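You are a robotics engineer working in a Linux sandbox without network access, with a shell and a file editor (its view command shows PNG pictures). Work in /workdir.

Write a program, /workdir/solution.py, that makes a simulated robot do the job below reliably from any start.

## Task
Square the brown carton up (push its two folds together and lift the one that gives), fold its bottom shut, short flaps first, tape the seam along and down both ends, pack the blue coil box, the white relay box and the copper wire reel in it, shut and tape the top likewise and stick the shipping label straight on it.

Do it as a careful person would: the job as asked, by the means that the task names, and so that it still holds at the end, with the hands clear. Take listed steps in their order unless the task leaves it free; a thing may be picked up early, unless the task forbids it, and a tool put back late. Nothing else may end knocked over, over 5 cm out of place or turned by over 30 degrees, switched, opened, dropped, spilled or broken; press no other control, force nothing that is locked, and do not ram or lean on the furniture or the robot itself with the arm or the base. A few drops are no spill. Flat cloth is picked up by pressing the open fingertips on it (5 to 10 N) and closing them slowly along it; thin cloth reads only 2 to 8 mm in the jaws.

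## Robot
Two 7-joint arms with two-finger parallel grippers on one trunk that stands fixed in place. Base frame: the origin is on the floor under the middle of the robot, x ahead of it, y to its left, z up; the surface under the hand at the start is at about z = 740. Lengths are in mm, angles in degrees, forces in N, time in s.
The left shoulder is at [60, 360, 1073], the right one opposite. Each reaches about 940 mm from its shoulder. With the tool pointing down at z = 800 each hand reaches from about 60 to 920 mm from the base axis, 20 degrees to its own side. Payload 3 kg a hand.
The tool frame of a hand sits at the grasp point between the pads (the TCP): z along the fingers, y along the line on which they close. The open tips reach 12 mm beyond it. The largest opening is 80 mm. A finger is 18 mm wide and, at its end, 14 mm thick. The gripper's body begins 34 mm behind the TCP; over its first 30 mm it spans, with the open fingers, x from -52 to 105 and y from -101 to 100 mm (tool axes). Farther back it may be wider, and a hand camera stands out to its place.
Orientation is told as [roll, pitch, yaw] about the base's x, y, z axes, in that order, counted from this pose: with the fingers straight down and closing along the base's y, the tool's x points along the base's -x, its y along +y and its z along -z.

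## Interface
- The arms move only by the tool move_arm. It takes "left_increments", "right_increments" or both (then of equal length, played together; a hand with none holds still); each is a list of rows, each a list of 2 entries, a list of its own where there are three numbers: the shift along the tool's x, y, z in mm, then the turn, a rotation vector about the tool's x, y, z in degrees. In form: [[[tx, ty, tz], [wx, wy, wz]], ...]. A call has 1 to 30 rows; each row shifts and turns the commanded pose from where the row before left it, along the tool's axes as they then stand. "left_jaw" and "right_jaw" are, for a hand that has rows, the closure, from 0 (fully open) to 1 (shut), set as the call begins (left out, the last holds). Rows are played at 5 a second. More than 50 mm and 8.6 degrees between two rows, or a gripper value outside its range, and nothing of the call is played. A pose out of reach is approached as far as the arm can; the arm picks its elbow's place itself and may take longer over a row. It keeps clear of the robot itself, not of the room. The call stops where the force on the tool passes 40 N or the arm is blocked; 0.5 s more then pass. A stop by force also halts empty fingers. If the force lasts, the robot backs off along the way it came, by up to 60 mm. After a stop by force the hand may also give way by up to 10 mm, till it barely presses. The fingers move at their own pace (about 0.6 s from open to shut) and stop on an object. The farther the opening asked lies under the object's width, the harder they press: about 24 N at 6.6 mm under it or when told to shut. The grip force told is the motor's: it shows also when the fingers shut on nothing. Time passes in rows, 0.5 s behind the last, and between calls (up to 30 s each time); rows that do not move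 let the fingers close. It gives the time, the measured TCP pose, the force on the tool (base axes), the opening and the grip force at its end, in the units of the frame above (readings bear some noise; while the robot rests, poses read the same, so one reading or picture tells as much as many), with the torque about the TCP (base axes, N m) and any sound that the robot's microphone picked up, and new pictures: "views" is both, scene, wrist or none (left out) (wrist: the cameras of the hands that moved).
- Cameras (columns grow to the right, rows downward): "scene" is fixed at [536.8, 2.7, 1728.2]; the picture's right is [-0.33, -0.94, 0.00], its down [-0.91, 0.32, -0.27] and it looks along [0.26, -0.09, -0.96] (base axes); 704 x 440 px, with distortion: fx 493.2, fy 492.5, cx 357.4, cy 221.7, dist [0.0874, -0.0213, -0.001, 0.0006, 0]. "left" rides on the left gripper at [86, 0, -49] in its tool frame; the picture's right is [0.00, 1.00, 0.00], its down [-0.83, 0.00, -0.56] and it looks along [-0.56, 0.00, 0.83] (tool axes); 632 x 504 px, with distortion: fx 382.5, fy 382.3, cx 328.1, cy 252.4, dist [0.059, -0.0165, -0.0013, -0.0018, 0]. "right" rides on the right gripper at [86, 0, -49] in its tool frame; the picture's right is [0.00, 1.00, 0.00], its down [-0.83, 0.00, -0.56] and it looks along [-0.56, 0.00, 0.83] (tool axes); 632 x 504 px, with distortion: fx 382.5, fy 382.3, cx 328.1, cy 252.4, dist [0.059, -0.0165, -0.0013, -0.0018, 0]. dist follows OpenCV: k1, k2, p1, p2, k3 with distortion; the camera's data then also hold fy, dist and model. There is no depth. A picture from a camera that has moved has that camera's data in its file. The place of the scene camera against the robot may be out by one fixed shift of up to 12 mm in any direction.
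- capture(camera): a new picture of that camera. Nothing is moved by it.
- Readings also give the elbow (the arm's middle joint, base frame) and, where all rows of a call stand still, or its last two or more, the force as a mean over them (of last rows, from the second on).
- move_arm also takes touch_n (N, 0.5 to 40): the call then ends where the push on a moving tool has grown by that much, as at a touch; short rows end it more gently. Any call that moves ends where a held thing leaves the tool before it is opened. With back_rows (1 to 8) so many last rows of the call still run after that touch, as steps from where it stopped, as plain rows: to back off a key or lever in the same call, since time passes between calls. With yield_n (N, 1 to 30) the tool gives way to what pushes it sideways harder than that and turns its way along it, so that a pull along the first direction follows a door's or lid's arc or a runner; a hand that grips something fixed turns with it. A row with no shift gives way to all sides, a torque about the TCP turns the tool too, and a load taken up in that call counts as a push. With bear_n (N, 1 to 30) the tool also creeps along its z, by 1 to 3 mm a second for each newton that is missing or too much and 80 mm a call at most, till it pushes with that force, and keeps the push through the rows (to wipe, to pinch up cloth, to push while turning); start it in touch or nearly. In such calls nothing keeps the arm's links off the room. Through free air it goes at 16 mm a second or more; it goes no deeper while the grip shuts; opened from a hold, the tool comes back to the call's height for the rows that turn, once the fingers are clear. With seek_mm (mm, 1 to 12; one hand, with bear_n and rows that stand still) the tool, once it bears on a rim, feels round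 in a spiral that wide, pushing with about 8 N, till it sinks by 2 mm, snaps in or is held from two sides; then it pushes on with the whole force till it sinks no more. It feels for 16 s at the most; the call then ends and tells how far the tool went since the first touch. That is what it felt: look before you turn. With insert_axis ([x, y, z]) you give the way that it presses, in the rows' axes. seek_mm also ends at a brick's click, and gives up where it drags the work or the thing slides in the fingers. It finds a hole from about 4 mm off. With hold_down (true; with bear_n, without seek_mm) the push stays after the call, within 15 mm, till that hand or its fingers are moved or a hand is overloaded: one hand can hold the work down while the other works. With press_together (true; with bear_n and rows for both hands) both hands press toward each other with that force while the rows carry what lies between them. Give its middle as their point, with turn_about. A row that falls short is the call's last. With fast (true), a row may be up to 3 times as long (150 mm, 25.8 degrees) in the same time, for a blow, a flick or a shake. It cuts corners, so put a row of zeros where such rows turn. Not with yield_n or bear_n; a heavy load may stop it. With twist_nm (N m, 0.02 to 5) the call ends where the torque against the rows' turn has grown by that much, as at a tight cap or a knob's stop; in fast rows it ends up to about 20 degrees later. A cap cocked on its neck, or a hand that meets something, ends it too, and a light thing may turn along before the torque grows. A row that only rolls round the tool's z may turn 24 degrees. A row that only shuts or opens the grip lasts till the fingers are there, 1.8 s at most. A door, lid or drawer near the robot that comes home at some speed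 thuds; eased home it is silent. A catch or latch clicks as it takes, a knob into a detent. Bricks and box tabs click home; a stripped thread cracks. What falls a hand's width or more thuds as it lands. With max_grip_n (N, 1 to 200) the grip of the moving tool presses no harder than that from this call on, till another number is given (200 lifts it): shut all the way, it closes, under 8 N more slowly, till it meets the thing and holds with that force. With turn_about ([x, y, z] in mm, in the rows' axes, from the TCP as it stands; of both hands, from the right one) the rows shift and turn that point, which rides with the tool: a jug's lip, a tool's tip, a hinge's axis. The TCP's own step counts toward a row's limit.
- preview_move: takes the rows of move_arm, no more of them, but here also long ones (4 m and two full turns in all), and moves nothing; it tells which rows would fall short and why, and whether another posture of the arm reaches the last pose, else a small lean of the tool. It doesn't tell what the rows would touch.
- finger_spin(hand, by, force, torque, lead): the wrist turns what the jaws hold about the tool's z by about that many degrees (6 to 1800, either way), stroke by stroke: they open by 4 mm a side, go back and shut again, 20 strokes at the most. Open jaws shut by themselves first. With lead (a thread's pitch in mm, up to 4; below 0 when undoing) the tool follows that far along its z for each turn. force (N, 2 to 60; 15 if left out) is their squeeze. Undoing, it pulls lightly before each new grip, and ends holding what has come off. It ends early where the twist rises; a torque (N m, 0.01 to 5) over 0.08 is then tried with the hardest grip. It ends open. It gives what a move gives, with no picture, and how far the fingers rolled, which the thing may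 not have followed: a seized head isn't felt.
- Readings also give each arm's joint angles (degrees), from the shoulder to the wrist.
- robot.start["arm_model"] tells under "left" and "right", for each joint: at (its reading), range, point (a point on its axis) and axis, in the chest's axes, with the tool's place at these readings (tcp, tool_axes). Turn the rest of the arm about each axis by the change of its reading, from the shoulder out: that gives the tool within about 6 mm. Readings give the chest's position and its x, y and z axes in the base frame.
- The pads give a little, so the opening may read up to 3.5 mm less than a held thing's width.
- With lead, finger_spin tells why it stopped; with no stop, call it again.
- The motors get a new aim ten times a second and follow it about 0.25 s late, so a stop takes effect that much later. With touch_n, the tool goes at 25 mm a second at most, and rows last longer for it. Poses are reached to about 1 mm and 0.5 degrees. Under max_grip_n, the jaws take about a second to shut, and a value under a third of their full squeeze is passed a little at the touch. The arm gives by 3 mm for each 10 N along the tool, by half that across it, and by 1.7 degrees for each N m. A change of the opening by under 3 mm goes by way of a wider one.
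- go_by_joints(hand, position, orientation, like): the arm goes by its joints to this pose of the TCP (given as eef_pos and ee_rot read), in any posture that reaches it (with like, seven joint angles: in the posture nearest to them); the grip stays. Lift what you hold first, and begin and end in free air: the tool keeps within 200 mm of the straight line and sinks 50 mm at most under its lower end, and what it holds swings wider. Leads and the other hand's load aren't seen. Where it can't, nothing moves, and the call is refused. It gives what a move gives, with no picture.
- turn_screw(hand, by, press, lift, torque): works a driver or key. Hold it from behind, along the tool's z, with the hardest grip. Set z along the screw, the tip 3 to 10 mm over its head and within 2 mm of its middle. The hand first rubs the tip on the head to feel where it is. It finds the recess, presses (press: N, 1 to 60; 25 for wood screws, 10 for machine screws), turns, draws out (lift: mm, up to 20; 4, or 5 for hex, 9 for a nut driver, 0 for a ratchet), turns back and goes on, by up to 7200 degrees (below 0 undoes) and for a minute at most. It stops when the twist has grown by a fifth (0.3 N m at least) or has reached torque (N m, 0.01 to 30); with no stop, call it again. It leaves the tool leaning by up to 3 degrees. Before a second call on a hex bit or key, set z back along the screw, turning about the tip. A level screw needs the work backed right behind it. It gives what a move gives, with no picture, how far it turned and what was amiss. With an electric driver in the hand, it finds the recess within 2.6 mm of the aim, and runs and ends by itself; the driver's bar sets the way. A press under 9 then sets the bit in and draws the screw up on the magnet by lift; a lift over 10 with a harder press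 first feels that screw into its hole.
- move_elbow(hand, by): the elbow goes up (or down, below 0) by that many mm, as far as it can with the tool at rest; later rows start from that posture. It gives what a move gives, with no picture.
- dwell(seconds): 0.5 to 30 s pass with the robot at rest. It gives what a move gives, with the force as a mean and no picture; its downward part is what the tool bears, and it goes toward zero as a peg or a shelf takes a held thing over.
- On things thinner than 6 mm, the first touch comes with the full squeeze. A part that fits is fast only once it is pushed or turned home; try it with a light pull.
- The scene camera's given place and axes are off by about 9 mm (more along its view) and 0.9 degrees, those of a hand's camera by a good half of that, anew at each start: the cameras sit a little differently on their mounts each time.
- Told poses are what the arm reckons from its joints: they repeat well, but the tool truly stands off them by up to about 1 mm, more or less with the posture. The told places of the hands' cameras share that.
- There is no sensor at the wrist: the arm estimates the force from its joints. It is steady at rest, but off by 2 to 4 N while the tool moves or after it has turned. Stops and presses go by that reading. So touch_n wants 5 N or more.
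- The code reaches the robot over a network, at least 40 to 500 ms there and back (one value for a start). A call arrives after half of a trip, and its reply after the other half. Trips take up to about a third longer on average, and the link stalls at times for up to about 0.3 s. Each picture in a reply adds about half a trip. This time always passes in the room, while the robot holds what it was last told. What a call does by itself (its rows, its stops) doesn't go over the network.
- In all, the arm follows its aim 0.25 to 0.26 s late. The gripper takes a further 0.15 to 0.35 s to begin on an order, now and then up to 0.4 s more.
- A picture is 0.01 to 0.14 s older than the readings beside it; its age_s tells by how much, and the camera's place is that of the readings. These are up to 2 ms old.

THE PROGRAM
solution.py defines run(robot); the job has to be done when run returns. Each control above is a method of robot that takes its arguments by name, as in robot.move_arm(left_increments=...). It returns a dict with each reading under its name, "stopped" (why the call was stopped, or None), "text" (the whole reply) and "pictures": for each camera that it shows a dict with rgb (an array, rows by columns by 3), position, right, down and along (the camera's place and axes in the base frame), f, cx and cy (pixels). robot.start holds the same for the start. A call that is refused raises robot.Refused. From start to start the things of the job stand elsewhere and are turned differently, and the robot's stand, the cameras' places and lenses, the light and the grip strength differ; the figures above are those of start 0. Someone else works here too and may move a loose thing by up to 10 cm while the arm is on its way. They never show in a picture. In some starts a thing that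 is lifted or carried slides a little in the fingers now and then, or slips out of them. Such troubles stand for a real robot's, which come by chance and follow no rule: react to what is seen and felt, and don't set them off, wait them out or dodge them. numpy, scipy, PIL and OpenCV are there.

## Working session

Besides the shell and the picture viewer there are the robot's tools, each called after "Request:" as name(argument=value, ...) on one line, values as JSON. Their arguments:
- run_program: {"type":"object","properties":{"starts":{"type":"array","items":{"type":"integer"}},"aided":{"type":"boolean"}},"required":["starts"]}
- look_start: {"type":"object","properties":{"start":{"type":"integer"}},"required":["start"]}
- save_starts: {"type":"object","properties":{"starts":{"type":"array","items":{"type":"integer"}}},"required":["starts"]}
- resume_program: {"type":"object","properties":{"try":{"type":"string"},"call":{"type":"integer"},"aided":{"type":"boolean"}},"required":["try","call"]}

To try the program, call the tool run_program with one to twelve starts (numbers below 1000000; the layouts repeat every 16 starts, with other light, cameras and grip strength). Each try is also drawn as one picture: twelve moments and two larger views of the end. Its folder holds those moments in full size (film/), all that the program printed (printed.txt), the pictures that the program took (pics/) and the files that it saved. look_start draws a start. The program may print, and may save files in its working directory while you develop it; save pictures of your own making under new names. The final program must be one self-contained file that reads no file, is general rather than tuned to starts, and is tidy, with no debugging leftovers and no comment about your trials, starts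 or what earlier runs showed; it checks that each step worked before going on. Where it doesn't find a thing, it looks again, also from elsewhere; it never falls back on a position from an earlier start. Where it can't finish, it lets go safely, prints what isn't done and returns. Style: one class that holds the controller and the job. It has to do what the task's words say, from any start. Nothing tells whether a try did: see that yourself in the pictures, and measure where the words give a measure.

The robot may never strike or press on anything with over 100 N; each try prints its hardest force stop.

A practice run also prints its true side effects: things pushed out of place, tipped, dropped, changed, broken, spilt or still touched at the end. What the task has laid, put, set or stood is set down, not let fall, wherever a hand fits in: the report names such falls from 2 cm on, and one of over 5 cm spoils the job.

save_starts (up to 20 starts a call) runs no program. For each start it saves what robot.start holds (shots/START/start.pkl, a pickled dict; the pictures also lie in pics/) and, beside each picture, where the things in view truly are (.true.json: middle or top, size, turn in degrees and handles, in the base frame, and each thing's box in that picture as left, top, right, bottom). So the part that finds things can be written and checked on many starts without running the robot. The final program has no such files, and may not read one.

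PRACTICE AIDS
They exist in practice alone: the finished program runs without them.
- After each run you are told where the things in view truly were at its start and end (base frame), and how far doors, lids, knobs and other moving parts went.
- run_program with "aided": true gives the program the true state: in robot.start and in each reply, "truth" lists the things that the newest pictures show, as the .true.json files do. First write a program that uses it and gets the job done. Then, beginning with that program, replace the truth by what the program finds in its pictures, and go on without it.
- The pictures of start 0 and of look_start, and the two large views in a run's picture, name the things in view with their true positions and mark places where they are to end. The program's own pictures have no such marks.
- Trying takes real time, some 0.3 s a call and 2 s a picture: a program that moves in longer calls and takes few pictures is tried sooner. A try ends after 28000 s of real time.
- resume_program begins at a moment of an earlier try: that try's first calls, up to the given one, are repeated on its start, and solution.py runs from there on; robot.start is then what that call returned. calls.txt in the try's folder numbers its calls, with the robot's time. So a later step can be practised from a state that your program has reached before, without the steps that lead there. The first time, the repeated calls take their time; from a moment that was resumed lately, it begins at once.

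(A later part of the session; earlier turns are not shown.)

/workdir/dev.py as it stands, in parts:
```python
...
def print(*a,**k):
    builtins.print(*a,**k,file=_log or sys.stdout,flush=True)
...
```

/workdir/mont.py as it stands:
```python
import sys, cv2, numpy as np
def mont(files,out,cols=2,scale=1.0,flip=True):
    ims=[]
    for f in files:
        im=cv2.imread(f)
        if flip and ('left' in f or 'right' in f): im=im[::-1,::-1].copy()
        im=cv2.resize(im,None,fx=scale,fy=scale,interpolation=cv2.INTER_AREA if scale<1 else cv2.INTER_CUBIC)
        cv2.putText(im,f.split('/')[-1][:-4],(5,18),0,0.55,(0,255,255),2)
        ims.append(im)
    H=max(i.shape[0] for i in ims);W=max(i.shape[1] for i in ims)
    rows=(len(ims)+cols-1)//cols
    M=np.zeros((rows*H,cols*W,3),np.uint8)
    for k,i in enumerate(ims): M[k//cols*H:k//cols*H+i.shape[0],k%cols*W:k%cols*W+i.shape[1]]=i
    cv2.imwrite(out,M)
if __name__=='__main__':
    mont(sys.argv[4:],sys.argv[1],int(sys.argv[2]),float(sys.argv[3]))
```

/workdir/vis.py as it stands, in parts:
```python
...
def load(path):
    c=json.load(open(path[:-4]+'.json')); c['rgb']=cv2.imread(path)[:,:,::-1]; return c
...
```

View /workdir/pics/a.png

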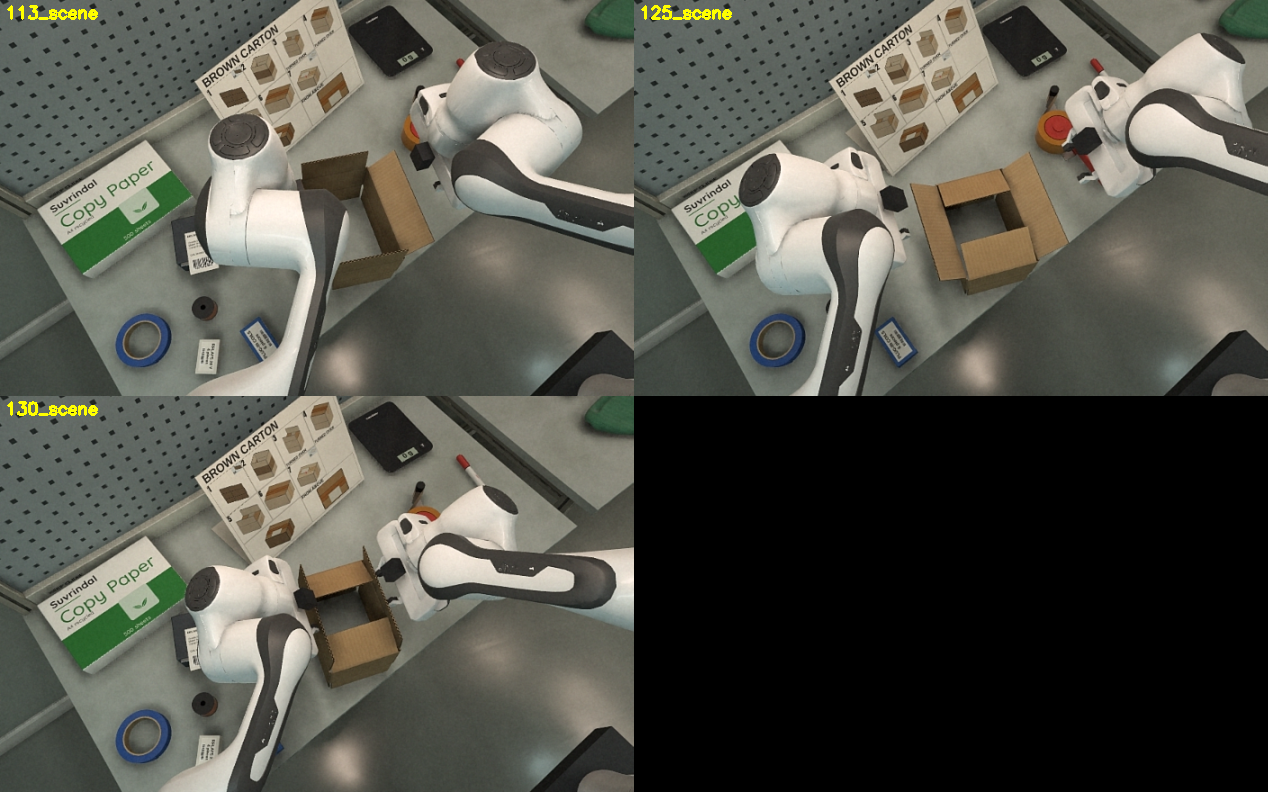

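```bash
cd /workdir; ls; cat dev.py; cat solution.py
```

```text
__pycache__
dev.py
kin.py
last.sh
layouts.py
m.sh
mont.py
pics
runs
shots
solution.py
start0
t.py
tools_sheet.py
vis.py
import numpy as np, time, os, pickle
from scipy.spatial.transform import Rotation as Rot
np.set_printoptions(precision=1,suppress=True,linewidth=200)
R0=np.diag([-1.,1.,-1.])
X,Y,Z=np.eye(3)
def V(*a): return np.array(a,float)
def unit(v): v=np.array(v,float); return v/np.linalg.norm(v)
def rot(rpy): return Rot.from_euler('xyz',rpy,degrees=True).as_matrix()@R0
def turn(ax,deg): return Rot.from_rotvec(unit(ax)*np.radians(deg)).as_matrix()
def frame(z,x):
    z=unit(z); x=unit(np.array(x,float)-z*(np.array(x,float)@z)); return np.array([x,np.cross(z,x),z]).T
def look(cam, target, up=(0,0,1)):
    al=unit(np.array(target,float)-cam)
    u=np.array(up,float); d=unit(-(u-al*(u@al))); r=np.cross(d,al)
    C=np.array([[0,1,0],[-.8262,0,-.5633],[-.5633,0,.8262]]).T
    R=Rot.from_matrix(np.array([r,d,al]).T@np.linalg.inv(C)).as_matrix()
    return np.array(cam)-R@np.array([86,0,-49.]),R
class J:
    def __init__(s,robot):
        s.r=robot; s.last=robot.start; s.truth={}; s.cmd={h:s.pose(h) for h in('left','right')}; s.note(s.last)
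    def pose(s,h): return np.array(s.last[h+'_eef_pos']),rot(s.last[h+'_ee_rot'])
    def F(s,h): return np.array(s.last[h+'_wrist_force'])
    def note(s,r):
        for t in r.get('truth') or []: s.truth[t['name']]=t
    def rows(s,start,path,step,deg,counts=None):
        p0,Ra=start; rows=[]; ns=[]
        for k,(p,R) in enumerate(path):
            p=np.array(p,float); rv=Rot.from_matrix(Ra.T@R).as_rotvec()
            n=int(max(np.linalg.norm(p-p0)/step,np.degrees(np.linalg.norm(rv))/deg)+1-1e-6) or 1
            if counts: n=counts[k]
            ns.append(n); Rc=Ra
            for i in range(n):
                rows.append([[float(v) for v in Rc.T@(p-p0)/n],[float(v) for v in np.degrees(rv)/n]])
                Rc=Rc@Rot.from_rotvec(rv/n).as_matrix()
            p0,Ra=p,R
        return rows,ns
    def move(s,left=None,right=None,step=40,deg=8,views=None,base='cmd',hold=0,tag='',**k):
        paths={h:([p] if isinstance(p,tuple) else p) for h,p in(('left',left),('right',right)) if p is not None}
        st={h:(s.pose(h) if base=='meas' else s.cmd[h]) for h in paths}
        rs={h:s.rows(st[h],paths[h],step,deg) for h in paths}
        if len(paths)==2 and len(paths['left'])==len(paths['right']):
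            c=[max(a,b) for a,b in zip(rs['left'][1],rs['right'][1])]
            rs={h:s.rows(st[h],paths[h],step,deg,c) for h in paths}
        n=max(len(r[0]) for r in rs.values())+hold
        rs={h:r[0]+[[[0,0,0],[0,0,0]]]*(n-len(r[0])) for h,r in rs.items()}
        t=time.time()
        for i in range(0,n,30):
            kw=dict(k)
            if views and i+30>=n: kw['views']=views
            s.last=s.r.move_arm(**{h+'_increments':r[i:i+30] for h,r in rs.items()},**kw); s.note(s.last)
            if s.last['stopped']: break
        for h in paths:
            s.cmd[h]=(np.array(paths[h][-1][0],float),paths[h][-1][1])
            p,R=s.pose(h)
            print('%.1f'%s.last['time_s'],tag,h[0],'at',p,'err',p-s.cmd[h][0],'%.1f'%np.degrees(Rot.from_matrix(R.T@s.cmd[h][1]).magnitude()),'F',s.F(h),'w',s.last[h+'_gripper_width'],(s.last['stopped'] or '')[:110],s.extra())
            if s.last['stopped'] or any('out of reach' in k and h in k for k in s.last) or any(q in k for q in('bear_n','yield_n','press_together')): s.cmd[h]=s.pose(h)
        return s.last
    def extra(s):
        return {k[:60]:str(v)[:100] for k,v in s.last.items() if not k.startswith('stop') and not any(k.endswith(e) for e in('mean force','eef_pos','ee_rot','wrist_force','wrist_torque','gripper_width','gripper_force','joint angles','elbow','time_s','chest position','chest axes','stopped','text','truth','pictures','z of'))} or ''
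    def snap(s,c='scene'):
        r=s.r.capture(camera=c); s.note(r); return r
    def angles(s):
        o=[]
        for t in s.last.get('truth') or []:
            n=t['name'].replace('brown carton','').strip()
            if 'now' in t: o.append(''.join(w[0] for w in n.split())+'=%d'%t['now'])
            elif n=='': o.append('C%s y%d t%d'%(t['centre'],t['yaw'],t['tilt']))
        print('   ',' '.join(sorted(o)))

    def grip(s,rows=4,**k):
        z=[[[0,0,0],[0,0,0]]]*rows
        kw={h+'_increments':z for h in('left','right') if h+'_jaw' in k}
        s.last=s.r.move_arm(**kw,**k); s.note(s.last)
        print('%.1f'%s.last['time_s'],'grip',k,s.last['left_gripper_width'],s.last['right_gripper_width'],s.F('left'),s.F('right'),s.extra())
    def wait(s,t):
        s.last=s.r.dwell(seconds=t); s.note(s.last)
    def joints(s,h,p,R,like=None):
        rpy=Rot.from_matrix(R@R0).as_euler('xyz',degrees=True)
        k={} if like is None else {'like':[float(v) for v in like]}
        s.last=s.r.go_by_joints(hand=h,position=[float(v) for v in p],orientation=[float(v) for v in rpy],**k); s.note(s.last)
        s.cmd[h]=s.pose(h)
        print('%.1f'%s.last['time_s'],'joints',h[0],s.pose(h)[0],s.last[h+'_joint angles'],s.last['stopped'] or '',s.extra())
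    def q(s):
        print('    q',s.last['left_joint angles'],s.last['right_joint angles'])
def tip(p,R,off=(0,0,12)): return (np.array(p,float)-R@np.array(off,float),R)
import builtins, sys
_log=open('log.txt','w') if os.path.basename(os.path.dirname(os.getcwd()))=='runs' else None
def print(*a,**k):
    builtins.print(*a,**k,file=_log or sys.stdout,flush=True)
def axes(az): a=np.radians(az); u=V(np.cos(a),np.sin(a),0); return u,np.cross(Z,u)
def sqpose(P,az,half,phi,tau=42):
    s,w=axes(az); d=turn(w,-phi)@-Z; t=np.radians(tau)
    return {h:tip(P+g*w*half,frame(-g*w*np.sin(t)+d*np.cos(t),g*w),(-9,0,12)) for h,g in(('left',1),('right',-1))}
def both(ps): return {h:[p[h] for p in ps] for h in('left','right')}
import sys; sys.path.insert(0,'/workdir')
from dev import *
from dev import print
def run(robot):
    j=J(robot); j.snap(); j.angles()
    C=V(690,-152.5,0); AZ=-20
    s,w=axes(AZ); H=C+Z*913
    def fp(H,e,a,r,t,gap=0):
        a=np.radians(a); t=np.radians(t); d=Z*np.cos(a)-e*np.sin(a); n=e*np.cos(a)+Z*np.sin(a)
        R=frame(-Z*np.cos(t)-e*np.sin(t),e)
        return tip(H+d*r+n*(3.5+gap),R,(9 if n@R[:,0]<0 else -9,0,12))
    def N(a,r,t,gap=0): return fp(H-s*110,-s,a,r,t,gap)
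    def F(a,r,t,gap=0): return fp(H+s*110,s,a,r,t,gap)
    p,R=j.pose('right'); 
    j.move(right=[(p+Z*20,turn(Z,a)@R) for a in(30,60,90)],left=[j.pose('left')]*3)
    j.move(left=[N(0,150,35,15),N(0,58,35,15)],right=[F(0,150,0,15),F(0,58,0,15)],left_jaw=.3,right_jaw=.3); j.angles()
    aa=range(0,81,10); r=lambda a: np.interp(a,[20,80],[58,44])
    j.move(left=[N(a,r(a),35) for a in aa],right=[F(a,r(a),a/10) for a in aa],step=12); j.angles()
    j.move(right=[F(a,44,8-(a-80)/15) for a in (90,100,110,120,127,133)],step=10,hold=3); j.angles()
    j.move(right=[F(110,44,5),F(80,44,5,5),F(90,44,5,130)],step=20); j.angles()
    j.move(right=(j.cmd['right'][0]+V(-60,-200,20),turn(Z,-60)@j.cmd['right'][1]))
    j.move(left=[N(a,44,t) for a,t in ((90,25),(100,15),(110,10),(120,8),(127,6),(133,5))],step=10,hold=3); j.angles()
    j.move(left=[N(110,44,8),N(80,44,8,5),N(90,44,8,130)],step=20); j.angles()
    H=C+Z*917
    def L(a,r,t,gap=0): return fp(H+w*75,w,a,r,t,gap)
    def Rr(a,r,t,gap=0): return fp(H-w*75,-w,a,r,t,gap)
    def two(*a): return dict(left=L(*a),right=Rr(*a))
    j.move(**both([two(0,150,30,80)])); j.angles(); j.snap()
    j.move(**both([two(0,100,35,75),two(-46,68,35,15)])); j.angles(); j.q()
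    j.move(**both([two(a,np.interp(a,[-46,0],[66,58]),35) for a in range(-45,46,15)]),step=15); j.angles()
    j.move(**both([two(a,55,35) for a in (55,65,75)]),step=10); j.angles()
    j.move(**both([two(a,50,35) for a in (82,88,92)]),step=8,hold=3); j.angles(); j.q()
    j.snap()
```

```bash
cd /workdir; ls runs; for r in 012 019 020 021 023; do echo "=== $r"; cat runs/${r}_start9/solution.py; done; cat last.sh m.sh
```

```text
002_start0
003_start0
004_start11
005_start11
006_start11
007_start11
008_start11
009_start11
010_start0
010_start11
011_start11
012_start9
013_start9
014_start9
015_start9
016_start9
017_start9
018_start9
019_start9
020_start9
021_start9
022_start9
023_start9
=== 012
import sys; sys.path.insert(0,'/workdir')
from dev import *
from dev import print
def run(robot):
    j=J(robot)
    b=j.truth['blue coil box']; P=V(*b['centre']); Rb=rot([0,0,(b['yaw']+90+40)%180-90-40])
    j.move(left=[(P+Z*100,Rb),(P+Z*3,Rb)],left_jaw=0,right=(V(600,-450,1000),rot([0,0,0])))
    j.grip(left_jaw=1); T=V(620,150,762); D=rot([0,0,0])
    j.move(left=[(P+Z*80,Rb),(T+Z*80,D),(T,D)],step=30); j.grip(left_jaw=0); j.move(left=(T+Z*120,D),views='scene')
    c=j.truth['brown carton']; O=V(*c['centre'][:2],740); a=np.radians(c['yaw']+90)
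    u=V(np.cos(a),np.sin(a),0); w=np.cross(Z,u)
    def RL(t): return frame(turn(u,-t)@-Z,w)
    def RR(t): return frame(turn(u,t)@-Z,w)
    K=(-9,0,12); KR=(9,0,12)
    L=O+w*110; C=O-w*260; B=O-w*110+Z*3.5
    def arc(t,pre=0): t=np.radians(t); return B-w*(150*np.cos(t)+3.5*np.sin(t)-pre)+Z*(150*np.sin(t)-8)
    def rep(n): print('>>',n,j.F('left'),j.F('right'),j.last['stopped'],j.extra()); j.angles()
    j.move(left=[tip(L+w*12+Z*120,RL(0),K),tip(L+w*10+Z*1.5,RL(0),K)],right=[tip(C-w*12+Z*120,RR(0),KR),tip(C-w*10+Z*1.5,RR(0),KR)],left_jaw=.3,right_jaw=.3); rep('down')
    j.move(left=tip(L-w*12+Z*1.5,RL(0),K),right=tip(C+w*12+Z*1.5,RR(0),KR),step=5,hold=2); rep('push')
    j.move(right=tip(C+w*12+Z*26,RR(0),KR),step=6,hold=2); rep('lift')
    j.move(left=tip(L-w*4+Z*1.5,RL(0),K),right=tip(arc(20,6),RR(0),KR),step=6,hold=2); rep(20)
    j.move(right=[tip(arc(t,4),RR(0),KR) for t in (25,30,35,40,45)],step=10,hold=2); rep(45)
    j.move(left=tip(L-w*2+Z*8,RL(22),K),step=10,hold=2); rep('tilt')
    for t in (60,75,85):
        j.move(right=[tip(arc(x,2),RR(0),KR) for x in (t-10,t-5,t)],step=10,hold=2); rep(t)
    j.snap()
=== 019
import sys; sys.path.insert(0,'/workdir')
from dev import *
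from dev import print
def run(robot):
    j=J(robot); j.snap(); j.angles()
    c=j.truth['brown carton']; a=np.radians(c['yaw']+90)
    u=V(np.cos(a),np.sin(a),0); w=np.cross(Z,u)
    def RL(t): return frame(turn(u,-t)@-Z,w)
    O=V(*c['centre'][:2],740); th=j.truth['brown carton left wall']['now']
    B=O-w*110+Z*3.5; g=50
    def Rv(t,rad=0,lat=0):
        al=np.interp(t,[90,150],[15,0]); R=frame(turn(u,al)@-Z,-u)
        ta=np.radians(t); aa=np.radians(al)
        d=-np.cos(ta)*w+np.sin(ta)*Z; C=B+150*d; drop=g*np.sin(aa)
        if t<90-al: off=-3.5*np.sin(ta)-drop*np.tan(aa)*-1
        else: off=-3.5/np.sin(ta)+(drop-3.5)/np.tan(ta)
        off=max(off,-25)
        tipR=C+Z*(3.5-drop)+w*(off+lat)-d*rad
        return tip(tipR,R,(0,-g/2,12))
    K=(-9,0,12); L=O+w*113.5+Z*4
    j.move(left=[tip(L+w*15+Z*100,RL(0),K),tip(L+w*10,RL(0),K)],right=[(Rv(th,-10,-10)[0]+Z*50,Rv(th)[1]),Rv(th,-3,-8)],right_jaw=1-g/80); j.angles()
    j.move(left=tip(L-w*2,RL(12),K),right=Rv(th,2,2),step=5,hold=2); j.angles()
    j.move(left=tip(L-w*1+Z*4,RL(24),K),right=[Rv(t,3,2) for t in(60,66,72)],step=10,hold=2); j.angles()
    j.move(right=[Rv(t,6,1) for t in(77,82)],step=10,hold=2); j.angles()
    j.move(left=[tip(L+w*20+Z*10,RL(24),K),tip(L+w*70+Z*150,RL(24),K),tip(L+w*250+Z*250,RL(0),K)]); j.angles()
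    for t in (95,110,125,140,155,165,172):
        j.move(right=[Rv(x,6) for x in(t-8,t-4,t)],step=10,hold=2); j.angles()
    j.snap()
    for t in (150,120,100,90,80):
        j.move(right=[Rv(x,0) for x in(t+10,t)],step=15,hold=1); j.angles()
    p,R=j.cmd['right']; j.move(right=(p+Z*100-w*30,R)); j.angles()
    j.snap()
=== 020
import sys; sys.path.insert(0,'/workdir')
from dev import *
from dev import print
def run(robot):
    j=J(robot); j.snap(); j.angles()
    c=j.truth['brown carton']; az=c['yaw']+90; u,w=axes(az)
    O=V(*c['centre'][:2],740); th=j.truth['brown carton left wall']['now']
    P=O+Z*115-w*112/np.tan(np.radians(th)); H=113.5
    j.move(**both([sqpose(P+Z*140,az,H+35,20),sqpose(P+Z*60,az,H+25,50),sqpose(P,az,H+15,50)]),left_jaw=.45,right_jaw=.45); j.angles(); j.q()
    j.move(**sqpose(P,az,H-5,50),step=6,hold=2); j.angles()
    C0=P-Z*36.5; C1=V(650,-130,0)
    def at(b,up,half=H-5):
        k=b/90; a=az*(1-k); u,w=axes(a); r=np.radians(b)
        C=C0*(1-k)+C1*k; C[2]=740+127*np.sin(r)+78.5*np.cos(r)+up
        return sqpose(C+turn(w,b)@Z*36.5,a,half,50-b)
    j.move(**both([at(0,6),at(10,6),at(20,6),at(30,6)]),step=15,deg=5); j.angles(); j.q()
    j.move(**both([at(b,6) for b in(40,50,60)]),step=15,deg=5); j.angles(); j.q()
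    j.move(**both([at(b,6) for b in(70,80,90)]),step=15,deg=5); j.angles(); j.q()
    j.move(**at(90,-1),step=4,hold=2); j.angles(); j.snap()
    j.move(**at(90,-1,H+20),step=10); j.angles()
    j.move(**both([sqpose(C1+Z*1000,0,H+50,-10),sqpose(C1+Z*1100,0,H+200,0,0)])); j.angles(); j.snap()
=== 021
import sys; sys.path.insert(0,'/workdir')
from dev import *
from dev import print
def run(robot):
    j=J(robot); j.snap(); j.angles()
    C0=V(650,-129,0); C=V(680,-150,0); AZ=-20
    def g(k,z):
        u,w=axes(70*k); return (C0*(1-k)+C*k-u*76.7+Z*z,frame(-Z,w))
    j.move(right=[g(0,1060),g(0,975)],right_jaw=.3); j.grip(right_jaw=1); j.angles()
    j.move(right=[g(k,976) for k in(.2,.4,.6,.8,1)],step=15,deg=5); j.angles()
    j.grip(right_jaw=.5); j.move(right=g(1,1060)); j.angles()
    s,w=axes(AZ); H=C+Z*917
    def lp(a,r,t,gap=0):
        a=np.radians(a); t=np.radians(t); o={}
        for h,g in(('left',1),('right',-1)):
            d=Z*np.cos(a)-g*w*np.sin(a); n=-g*w*np.cos(a)-Z*np.sin(a)
            o[h]=tip(H+g*w*75+d*r+n*gap,frame(-Z*np.cos(t)-g*w*np.sin(t),g*w),(9,0,12))
        return o
    j.move(**both([lp(0,140,20,12),lp(0,58,20,12)]),left_jaw=.3,right_jaw=.3); j.angles(); j.q()
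    j.move(**both([lp(-a,58,np.interp(a,[0,60],[20,5])) for a in range(0,91,10)]),step=15,hold=2); j.angles(); j.snap()
    j.move(**both([lp(-60,65,5,5),lp(-30,75,5,10),lp(-30,170,5,10)]),step=20); j.angles()
    j.snap()
=== 023
import sys; sys.path.insert(0,'/workdir')
from dev import *
from dev import print
def run(robot):
    j=J(robot); j.snap(); j.angles()
    C=V(690,-152.5,0); AZ=-20
    s,w=axes(AZ); H=C+Z*913
    def fp(H,e,a,r,t,gap=0):
        a=np.radians(a); t=np.radians(t); d=Z*np.cos(a)-e*np.sin(a); n=e*np.cos(a)+Z*np.sin(a)
        R=frame(-Z*np.cos(t)-e*np.sin(t),e)
        return tip(H+d*r+n*(3.5+gap),R,(9 if n@R[:,0]<0 else -9,0,12))
    def N(a,r,t,gap=0): return fp(H-s*110,-s,a,r,t,gap)
    def F(a,r,t,gap=0): return fp(H+s*110,s,a,r,t,gap)
    p,R=j.pose('right'); 
    j.move(right=[(p+Z*20,turn(Z,a)@R) for a in(30,60,90)],left=[j.pose('left')]*3)
    j.move(left=[N(0,150,35,15),N(0,58,35,15)],right=[F(0,150,0,15),F(0,58,0,15)],left_jaw=.3,right_jaw=.3); j.angles()
    aa=range(0,81,10); r=lambda a: np.interp(a,[20,80],[58,44])
    j.move(left=[N(a,r(a),35) for a in aa],right=[F(a,r(a),a/10) for a in aa],step=12); j.angles()
    j.move(right=[F(a,44,8-(a-80)/15) for a in (90,100,110,120,127,133)],step=10,hold=3); j.angles()
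    j.move(right=[F(110,44,5),F(80,44,5,5),F(90,44,5,130)],step=20); j.angles()
    j.move(right=(j.cmd['right'][0]+V(-60,-200,20),turn(Z,-60)@j.cmd['right'][1]))
    j.move(left=[N(a,44,t) for a,t in ((90,25),(100,15),(110,10),(120,8),(127,6),(133,5))],step=10,hold=3); j.angles()
    j.move(left=[N(110,44,8),N(80,44,8,5),N(90,44,8,130)],step=20); j.angles()
    H=C+Z*917
    def L(a,r,t,gap=0): return fp(H+w*75,w,a,r,t,gap)
    def Rr(a,r,t,gap=0): return fp(H-w*75,-w,a,r,t,gap)
    def two(*a): return dict(left=L(*a),right=Rr(*a))
    j.move(**both([two(0,150,30,80)])); j.angles(); j.snap()
    j.move(**both([two(0,100,35,75),two(-46,68,35,15)])); j.angles(); j.q()
    j.move(**both([two(a,np.interp(a,[-46,0],[66,58]),35) for a in range(-45,46,15)]),step=15); j.angles()
    j.move(**both([two(a,55,35) for a in (55,65,75)]),step=10); j.angles()
    j.move(**both([two(a,50,35) for a in (82,88,92)]),step=8,hold=3); j.angles(); j.q()
    j.snap()
#!/bin/bash
d=$(ls -d /workdir/runs/*/ | tail -1); echo $d; cut -c1-${1:-220} $d/log.txt; tail -8 $d/printed.txt | cut -c1-300; ls $d/pics | grep png | tr '\n' ' '
#!/bin/bash
# montage of the last run: m.sh cols scale [names or count]
d=$(ls -d /workdir/runs/*/ | tail -1); c=$1; s=$2; shift; shift
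rm -f /workdir/pics/a.png
if [ $# -eq 0 ]; then f=$(ls $d/pics/*.png | grep -v /000_); else f=""; for n in "$@"; do f="$f $(ls $d/pics/*$n*.png | grep -v /000_)"; done; fi
python3 /workdir/mont.py /workdir/pics/a.png $c $s $f
```

View /workdir/start0/pics/000_scene.png

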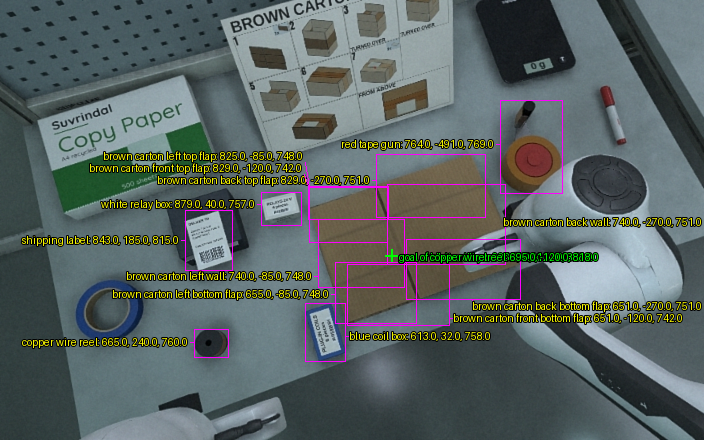

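```bash
cd /workdir; cat runs/023_start9/log.txt | cut -c1-200; tail -22 runs/023_start9/calls.txt | cut -c1-160; ls runs/023_start9 runs/023_start9/film; cat kin.py vis.py
```

```text
    C[656.0, -222.0, 866.0] y-20 t90 bbf=-45 btf=0 bw=95 fbf=-46 ftf=0 lbf=0 ltf=0 lw=84 rbf=0 rw=84
156.1  l at [ 729.1  -15.1 1081.7] err [ 0.2  0.  -0.2] 0.0 F [-2.7 -1.   1. ] w 55.9  
156.1  r at [ 631.2 -284.6 1101.3] err [ 0.4  0.6 -0.1] 0.4 F [4.2 3.  4. ] w 56.2  
160.0  l at [ 555.5 -104.1  974.7] err [-0.4 -0.4 -1. ] 0.3 F [ 0.  -2.2 -1.4] w 55.9  
160.0  r at [ 820.2 -199.3  983.1] err [1.  0.2 0.1] 0.3 F [4.3 4.5 3.4] w 56.2  
    C[656.0, -222.0, 866.0] y-20 t90 bbf=-45 bw=95 fbf=-46 ftf=0 lbf=0 ltf=0 lw=84 rbf=0 rtf=0 rw=84
162.9  l at [ 628.3 -129.6  941.9] err [1.1 0.1 2.8] 0.3 F [ 2.6 -2.3  3.8] w 55.9  
162.9  r at [ 763.5 -178.5  937.2] err [0.3 0.6 2.5] 0.4 F [1.  2.9 7. ] w 56.2  
    C[671.0, -227.0, 866.0] y-20 t90 bbf=-45 btf=1 bw=89 fbf=-46 lbf=72 ltf=0 lw=90 rbf=77 rtf=0 rw=90
165.5  r at [ 753.5 -174.5  901.1] err [0.2 1.1 2.9] 0.4 F [-1.6  3.8  9. ] w 55.9  
    C[670.0, -227.0, 866.0] y-19 t90 bbf=-47 btf=1 bw=89 fbf=-46 ftf=0 lbf=74 lw=90 rbf=122 rtf=0 rw=90
168.2  r at [ 744.5 -171.8 1059.1] err [-0.1  0.6 -0.1] 0.3 F [4.2 3.5 2.4] w 56.2  
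    C[670.0, -227.0, 866.0] y-19 t90 bbf=-45 btf=1 bw=89 fbf=-46 ftf=0 lbf=75 ltf=0 lw=90 rbf=64 rw=90
170.4  r at [ 685.2 -372.4 1079.7] err [ 0.6 -0.   0.5] 0.2 F [2.8 3.2 3. ] w 56.2  
173.2  l at [ 627.6 -129.8  901.3] err [ 1.  -0.4  3. ] 0.3 F [ 1.4 -0.9  6.4] w 55.9  
    C[669.0, -223.0, 866.0] y-18 t90 bbf=-46 btf=1 bw=91 fbf=-46 ftf=0 lbf=128 ltf=0 lw=88 rbf=64 rw=88
175.9  l at [ 634.7 -132.1 1059.4] err [-0.1  0.3 -0.2] 0.2 F [-1.1  0.2 -1.2] w 55.9  
    C[652.0, -220.0, 866.0] y-20 t90 bbf=-45 btf=1 bw=92 fbf=-46 ftf=0 lbf=67 ltf=0 lw=87 rbf=64 rw=87
178.9  l at [ 748.7    9.4 1072.7] err [-0.2 -0.  -0.2] 0.1 F [ 0.1 -2.5 -0.2] w 55.9  
178.9  r at [ 631.7 -315.4 1073. ] err [ 0.6 -1.   0.1] 0.2 F [3.2 3.  2.8] w 56.2  
    C[652.0, -220.0, 866.0] y-20 t90 bbf=-45 btf=1 bw=92 fbf=-46 ftf=0 lbf=67 lw=87 rbf=64 rw=87
181.3  l at [741.4 -10.4 955.6] err [-0.3  0.2  0. ] 0.2 F [-0.5 -2.1 -2.6] w 55.9  
181.3  r at [ 639.2 -294.6  956. ] err [ 0.9 -0.2  0.4] 0.5 F [3.5 2.1 3.6] w 56.2  
    C[652.0, -220.0, 866.0] y-20 t90 bbf=-45 btf=1 bw=92 fbf=-46 ftf=0 lbf=67 ltf=0 lw=87 rbf=64 rtf=0 rw=87
    q [-15.8, 78.5, 78.4, 62.8, -41.5, 71.7, -71.7] [-23.5, 12.8, 25.0, 125.7, 46.3, 39.0, -106.0]
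184.6  l at [724.1 -70.8 977.7] err [16.8 34.  12.5] 1.0 F [-2.1 -1.2 -0.1] w 55.9 stopped in row 14 (right hand): the force on the tool passed its limit at 55 N (the readings are from after th 
184.6  r at [ 669.6 -235.4  978.2] err [ -3.1 -35.2  13. ] 0.8 F [ 1.9 -0.2  3.9] w 56.2 stopped in row 14 (right hand): the force on the tool passed its limit at 55 N (the readings are from after th 
    C[663.0, -222.0, 866.0] y-20 t90 bbf=6 btf=1 bw=90 fbf=6 ftf=-1 lbf=67 ltf=0 lw=89 rbf=64 rtf=0 rw=89
186.0  l at [726.6 -69.8 978.1] err [29.  61.8 28.5] 1.6 F [ 0.2  1.3 -1.7] w 55.9 stopped in row 4 (right hand): the force on the tool passed its limit at 53 N (the readings are from after the 
186.0  r at [ 672.8 -234.4  978.5] err [ -9.6 -61.   28.9] 1.1 F [ 0.9 -2.5  4. ] w 56.2 stopped in row 4 (right hand): the force on the tool passed its limit at 53 N (the readings are from after the 
    C[666.0, -221.0, 867.0] y-20 t90 bbf=5 btf=1 bw=90 fbf=6 ftf=-1 lbf=67 ltf=0 lw=89 rbf=64 rtf=0 rw=89
187.4  l at [729.3 -69.3 975.9] err [30.9 60.3 42.2] 1.6 F [-2.9  1.6  2. ] w 56.2 stopped in row 5 (right hand): the force on the tool passed its limit at 51 N (the readings are from after the 
187.4  r at [ 675.6 -234.4  975.4] err [ -6.  -59.   41.7] 1.3 F [-1.3 -3.9  7.6] w 56.2 stopped in row 5 (right hand): the force on the tool passed its limit at 51 N (the readings are from after the 
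    C[667.0, -220.0, 866.0] y-20 t90 bbf=5 btf=1 bw=90 fbf=6 ftf=-1 lbf=67 ltf=0 lw=89 rbf=64 rtf=0 rw=89
    q [-6.8, 75.4, 74.5, 56.3, -38.2, 71.8, -69.2] [-17.4, 16.7, 25.6, 118.4, 39.6, 37.1, -94.1]
75 141.2 s move_arm
76 142.4 s move_arm
77 146.8 s move_arm
78 149.8 s move_arm
79 150.0 s capture
80 152.9 s move_arm
81 153.0 s capture
82 156.1 s move_arm
83 160.0 s move_arm
84 162.9 s move_arm
85 165.5 s move_arm
86 168.2 s move_arm
87 170.4 s move_arm
88 173.2 s move_arm
89 175.9 s move_arm
90 178.9 s move_arm
91 179.1 s capture
92 181.3 s move_arm
93 184.6 s move_arm
94 186.0 s move_arm
95 187.4 s move_arm
96 187.5 s capture
runs/023_start9:
calls.txt
film
film.png
log.txt
pics
printed.txt
solution.py

runs/023_start9/film:
00_150s.png
01_153s.png
02_153s.png
03_163s.png
04_163s.png
05_173s.png
06_173s.png
07_179s.png
08_179s.png
09_188s.png
10_188s.png
11_188s.png
import numpy as np, pickle
from scipy.spatial.transform import Rotation as Rot
def rodr(a,t):
    K=np.array([[0,-a[2],a[1]],[a[2],0,-a[0]],[-a[1],a[0],0]])
    return np.eye(3)+np.sin(t)*K+(1-np.cos(t))*K@K
def logR(R):
    v=np.array([R[2,1]-R[1,2],R[0,2]-R[2,0],R[1,0]-R[0,1]])/2; s=np.linalg.norm(v); c=(np.trace(R)-1)/2
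    if s<1e-6: return v if c>0 else Rot.from_matrix(R).as_rotvec()
    return v/s*np.arctan2(s,c)
class Arm:
    def __init__(s,m,chest=(0,0,1073.)):
        s.at=np.array(m['at']); s.rng=np.array(m['range']); s.pt=np.array(m['point'])+chest
        s.ax=np.array(m['axis']); s.ax/=np.linalg.norm(s.ax,axis=1)[:,None]
        s.tcp=np.array(m['tcp'])+chest; s.R=Rot.from_matrix(np.array(m['tool_axes']).T).as_matrix()
    def fk(s,q):
        R=np.eye(3); t=np.zeros(3); P=[];A=[]
        for i in range(7):
            P.append(R@s.pt[i]+t); A.append(R@s.ax[i])
            r=rodr(s.ax[i],np.radians(q[i]-s.at[i]))
            t=t+R@(s.pt[i]-r@s.pt[i]); R=R@r
        return R@s.tcp+t,R@s.R,np.array(P),np.array(A)
    def ik(s,p,R,q,rest=None,it=60,gain=0.1):
        q=np.array(q,float)
        for k in range(it):
            pc,Rc,P,A=s.fk(q)
            e=np.r_[(p-pc)/300,logR(R@Rc.T)]
            Jm=np.vstack([np.cross(A,pc-P).T/300,A.T])
            Ji=Jm.T@np.linalg.inv(Jm@Jm.T+1e-3*np.eye(6))
            dq=Ji@e
            if rest is not None and k<it-8:
                mid=s.rng.mean(1); half=(s.rng[:,1]-s.rng[:,0])/2; u=(q-mid)/half
                g=np.radians(rest-q)*np.array([.2,.2,1,.2,.3,.2,.05])-2*u**9
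                dq+=(np.eye(7)-Ji@Jm)@g*gain*3
            elif np.linalg.norm(e)<1e-3: break
            m=np.abs(dq).max()
            if m>.3: dq*=.3/m
            q=np.clip(q+np.degrees(dq),s.rng[:,0],s.rng[:,1])
        pc,Rc,P,A=s.fk(q)
        return q,np.linalg.norm(p-pc),np.degrees(np.linalg.norm(logR(R@Rc.T)))
_m=pickle.load(open('/workdir/shots/0/start.pkl','rb'))['arm_model']
ARM={h:Arm(_m[h]) for h in _m}
REST=np.array([10,20,0,100,0,60,0.])
def solve(h,p,R,q=None,show=True):
    a=ARM[h]; best=None
    seeds=[q] if q is not None else [REST+np.array([0,0,0,0,q5,0,q7]) for q7 in(-150,-60,0,80) for q5 in (-60,0,60)]
    for s0 in seeds:
        q1,e,d=a.ik(np.array(p,float),R,s0,REST)
        c=e+d*3+0.002*np.abs(q1-REST)[:6].sum()
        if best is None or c<best[0]: best=(c,q1,e,d)
    _,q1,e,d=best
    P=a.fk(q1)[2]
    if show: print(h[0],np.round(p),'q',np.round(q1),'err %.1f %.1f'%(e,d),'elbow',P[3].round(),'wrist',P[5].round())
    return q1,e,d
import numpy as np, cv2, json
def load(path):
    c=json.load(open(path[:-4]+'.json')); c['rgb']=cv2.imread(path)[:,:,::-1]; return c
def KD(c): return np.array([[c['f'],0,c['cx']],[0,c['fy'],c['cy']],[0,0,1.]]),np.array(c['dist'],float)
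def axes(c): return np.array([c['right'],c['down'],c['along']],float)
def proj(c,P):
    P=np.asarray(P,float); q=(P-np.array(c['position']))@axes(c).T
    x=q[...,0]/q[...,2]; y=q[...,1]/q[...,2]; k1,k2,p1,p2,k3=c['dist']; r=x*x+y*y; g=1+k1*r+k2*r*r
    return np.stack([c['f']*(x*g+2*p1*x*y+p2*(r+2*x*x))+c['cx'],c['fy']*(y*g+p1*(r+2*y*y)+2*p2*x*y)+c['cy']],-1)
def ray(c,px):
    K,D=KD(c); n=cv2.undistortPoints(np.array(px,float).reshape(-1,1,2),K,D).reshape(-1,2)
    return np.c_[n,np.ones(len(n))]@axes(c)
def onz(c,px,z):
    d=ray(c,px); o=np.array(c['position']); return o+d*((z-o[2])/d[:,2])[:,None]
def ortho(c,o,ex,ey,nx,ny,res):
    a,b=np.meshgrid(np.arange(nx)*res,np.arange(ny)*res)
    m=proj(c,np.array(o,float)+a[...,None]*np.array(ex)+b[...,None]*np.array(ey)).astype(np.float32)
    return cv2.remap(np.ascontiguousarray(c['rgb']),m[...,0],m[...,1],cv2.INTER_CUBIC)
```

```bash
cd /workdir; python3 mont.py pics/a.png 2 1 runs/023_start9/film/08_179s.png runs/023_start9/film/11_188s.png; python3 - <<'E'
import json
t=json.load(open('shots/9/pics/000_scene.true.json'))
for x in (t if isinstance(t,list) else t.get('things',t)): print(x)
E
```

```text
{'name': 'brown carton', 'centre': [694.0, -136.0, 742.0], 'size': [220.0, 101.0, 4.0], 'yaw': -81.0, 'tilt': 0, 'foot_top_z': [740.0, 743.0], 'box': [327, 272, 407, 323]}
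{'name': 'blue coil box', 'centre': [724.0, 60.0, 758.0], 'size': [95.0, 52.0, 36.0], 'yaw': -120.0, 'tilt': 0, 'foot_top_z': [740.0, 776.0], 'box': [274, 296, 322, 328]}
{'name': 'brown carton inside', 'top': [650.0, -143.0, 818.0], 'size': [208.0, 138.0], 'yaw': -81.0}
{'name': 'white relay box', 'centre': [668.0, 259.0, 757.0], 'size': [70.0, 45.0, 34.0], 'yaw': 141.0, 'tilt': 0, 'foot_top_z': [740.0, 774.0], 'box': [218, 376, 247, 408]}
{'name': 'copper wire reel', 'centre': [762.0, 212.0, 760.0], 'size': [50.0, 50.0, 40.0], 'yaw': -32.0, 'tilt': 0, 'foot_top_z': [740.0, 780.0], 'box': [213, 329, 242, 356]}
{'name': 'shipping label', 'centre': [864.0, 142.0, 815.0], 'size': [64.0, 100.0, 0.0], 'yaw': -114.0, 'tilt': 0, 'foot_top_z': [814.0, 816.0], 'box': [205, 253, 243, 306]}
{'name': 'brown carton left bottom flap', 'centre': [604.0, -115.0, 748.0], 'handles': [[579.0, -143.0, 749.0]], 'moves': 'turns', 'axis': [0.16, -0.99, 0.03], 'pivot': [642.0, -109.0, 748.0], 'now': 0.0, 'shut_open': [90.0, 0.0], 'box': [361, 272, 431, 345]}
{'name': 'brown carton front bottom flap', 'centre': [606.0, -150.0, 742.0], 'handles': [[571.0, -119.0, 742.0]], 'moves': 'turns', 'axis': [-0.16, 0.99, 0.0], 'pivot': [644.0, -144.0, 742.0], 'now': 0.0, 'shut_open': [90.0, 0.0], 'box': [362, 272, 434, 346]}
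{'name': 'brown carton back bottom flap', 'centre': [629.0, -298.0, 751.0], 'handles': [[606.0, -338.0, 751.0]], 'moves': 'turns', 'axis': [0.16, -0.99, 0.0], 'pivot': [667.0, -292.0, 751.0], 'now': 0.0, 'shut_open': [90.0, 0.0], 'box': [408, 207, 474, 294]}
{'name': 'brown carton left wall', 'centre': [688.0, -101.0, 748.0], 'moves': 'turns', 'axis': [-0.99, -0.16, 0.0], 'pivot': [700.0, -175.0, 749.0], 'now': 2.0, 'shut_open': [90.0, 0.0], 'box': [329, 244, 405, 321]}
{'name': 'masking tape', 'centre': [790.0, 355.0, 752.0], 'size': [112.0, 112.0, 25.0], 'yaw': -90.0, 'tilt': 0, 'foot_top_z': [740.0, 765.0], 'box': [128, 348, 191, 409]}
{'name': 'brown carton back wall', 'centre': [717.0, -284.0, 751.0], 'moves': 'turns', 'axis': [-0.99, -0.16, 0.0], 'pivot': [734.0, -393.0, 749.0], 'now': 178.0, 'shut_open': [90.0, 0.0], 'box': [372, 180, 468, 273]}
{'name': 'label feeder', 'centre': [894.0, 129.0, 777.0], 'size': [120.0, 118.0, 75.0], 'yaw': -114.0, 'tilt': 0, 'foot_top_z': [740.0, 815.0], 'box': [190, 233, 260, 301]}
{'name': 'brown carton left top flap', 'centre': [772.0, -88.0, 748.0], 'handles': [[802.0, -83.0, 748.0]], 'moves': 'turns', 'axis': [-0.16, 0.99, -0.03], 'pivot': [734.0, -94.0, 748.0], 'now': 0.0, 'shut_open': [90.0, 0.0], 'box': [306, 224, 373, 291]}
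{'name': 'brown carton front top flap', 'centre': [781.0, -122.0, 742.0], 'handles': [[811.0, -117.0, 742.0]], 'moves': 'turns', 'axis': [0.16, -0.99, 0.0], 'pivot': [744.0, -128.0, 742.0], 'now': 0.0, 'shut_open': [90.0, 0.0], 'box': [305, 222, 373, 289]}
{'name': 'brown carton back top flap', 'centre': [805.0, -270.0, 751.0], 'handles': [[834.0, -266.0, 751.0]], 'moves': 'turns', 'axis': [-0.16, 0.99, 0.0], 'pivot': [767.0, -276.0, 751.0], 'now': 0.0, 'shut_open': [90.0, 0.0], 'box': [350, 162, 434, 242]}
```

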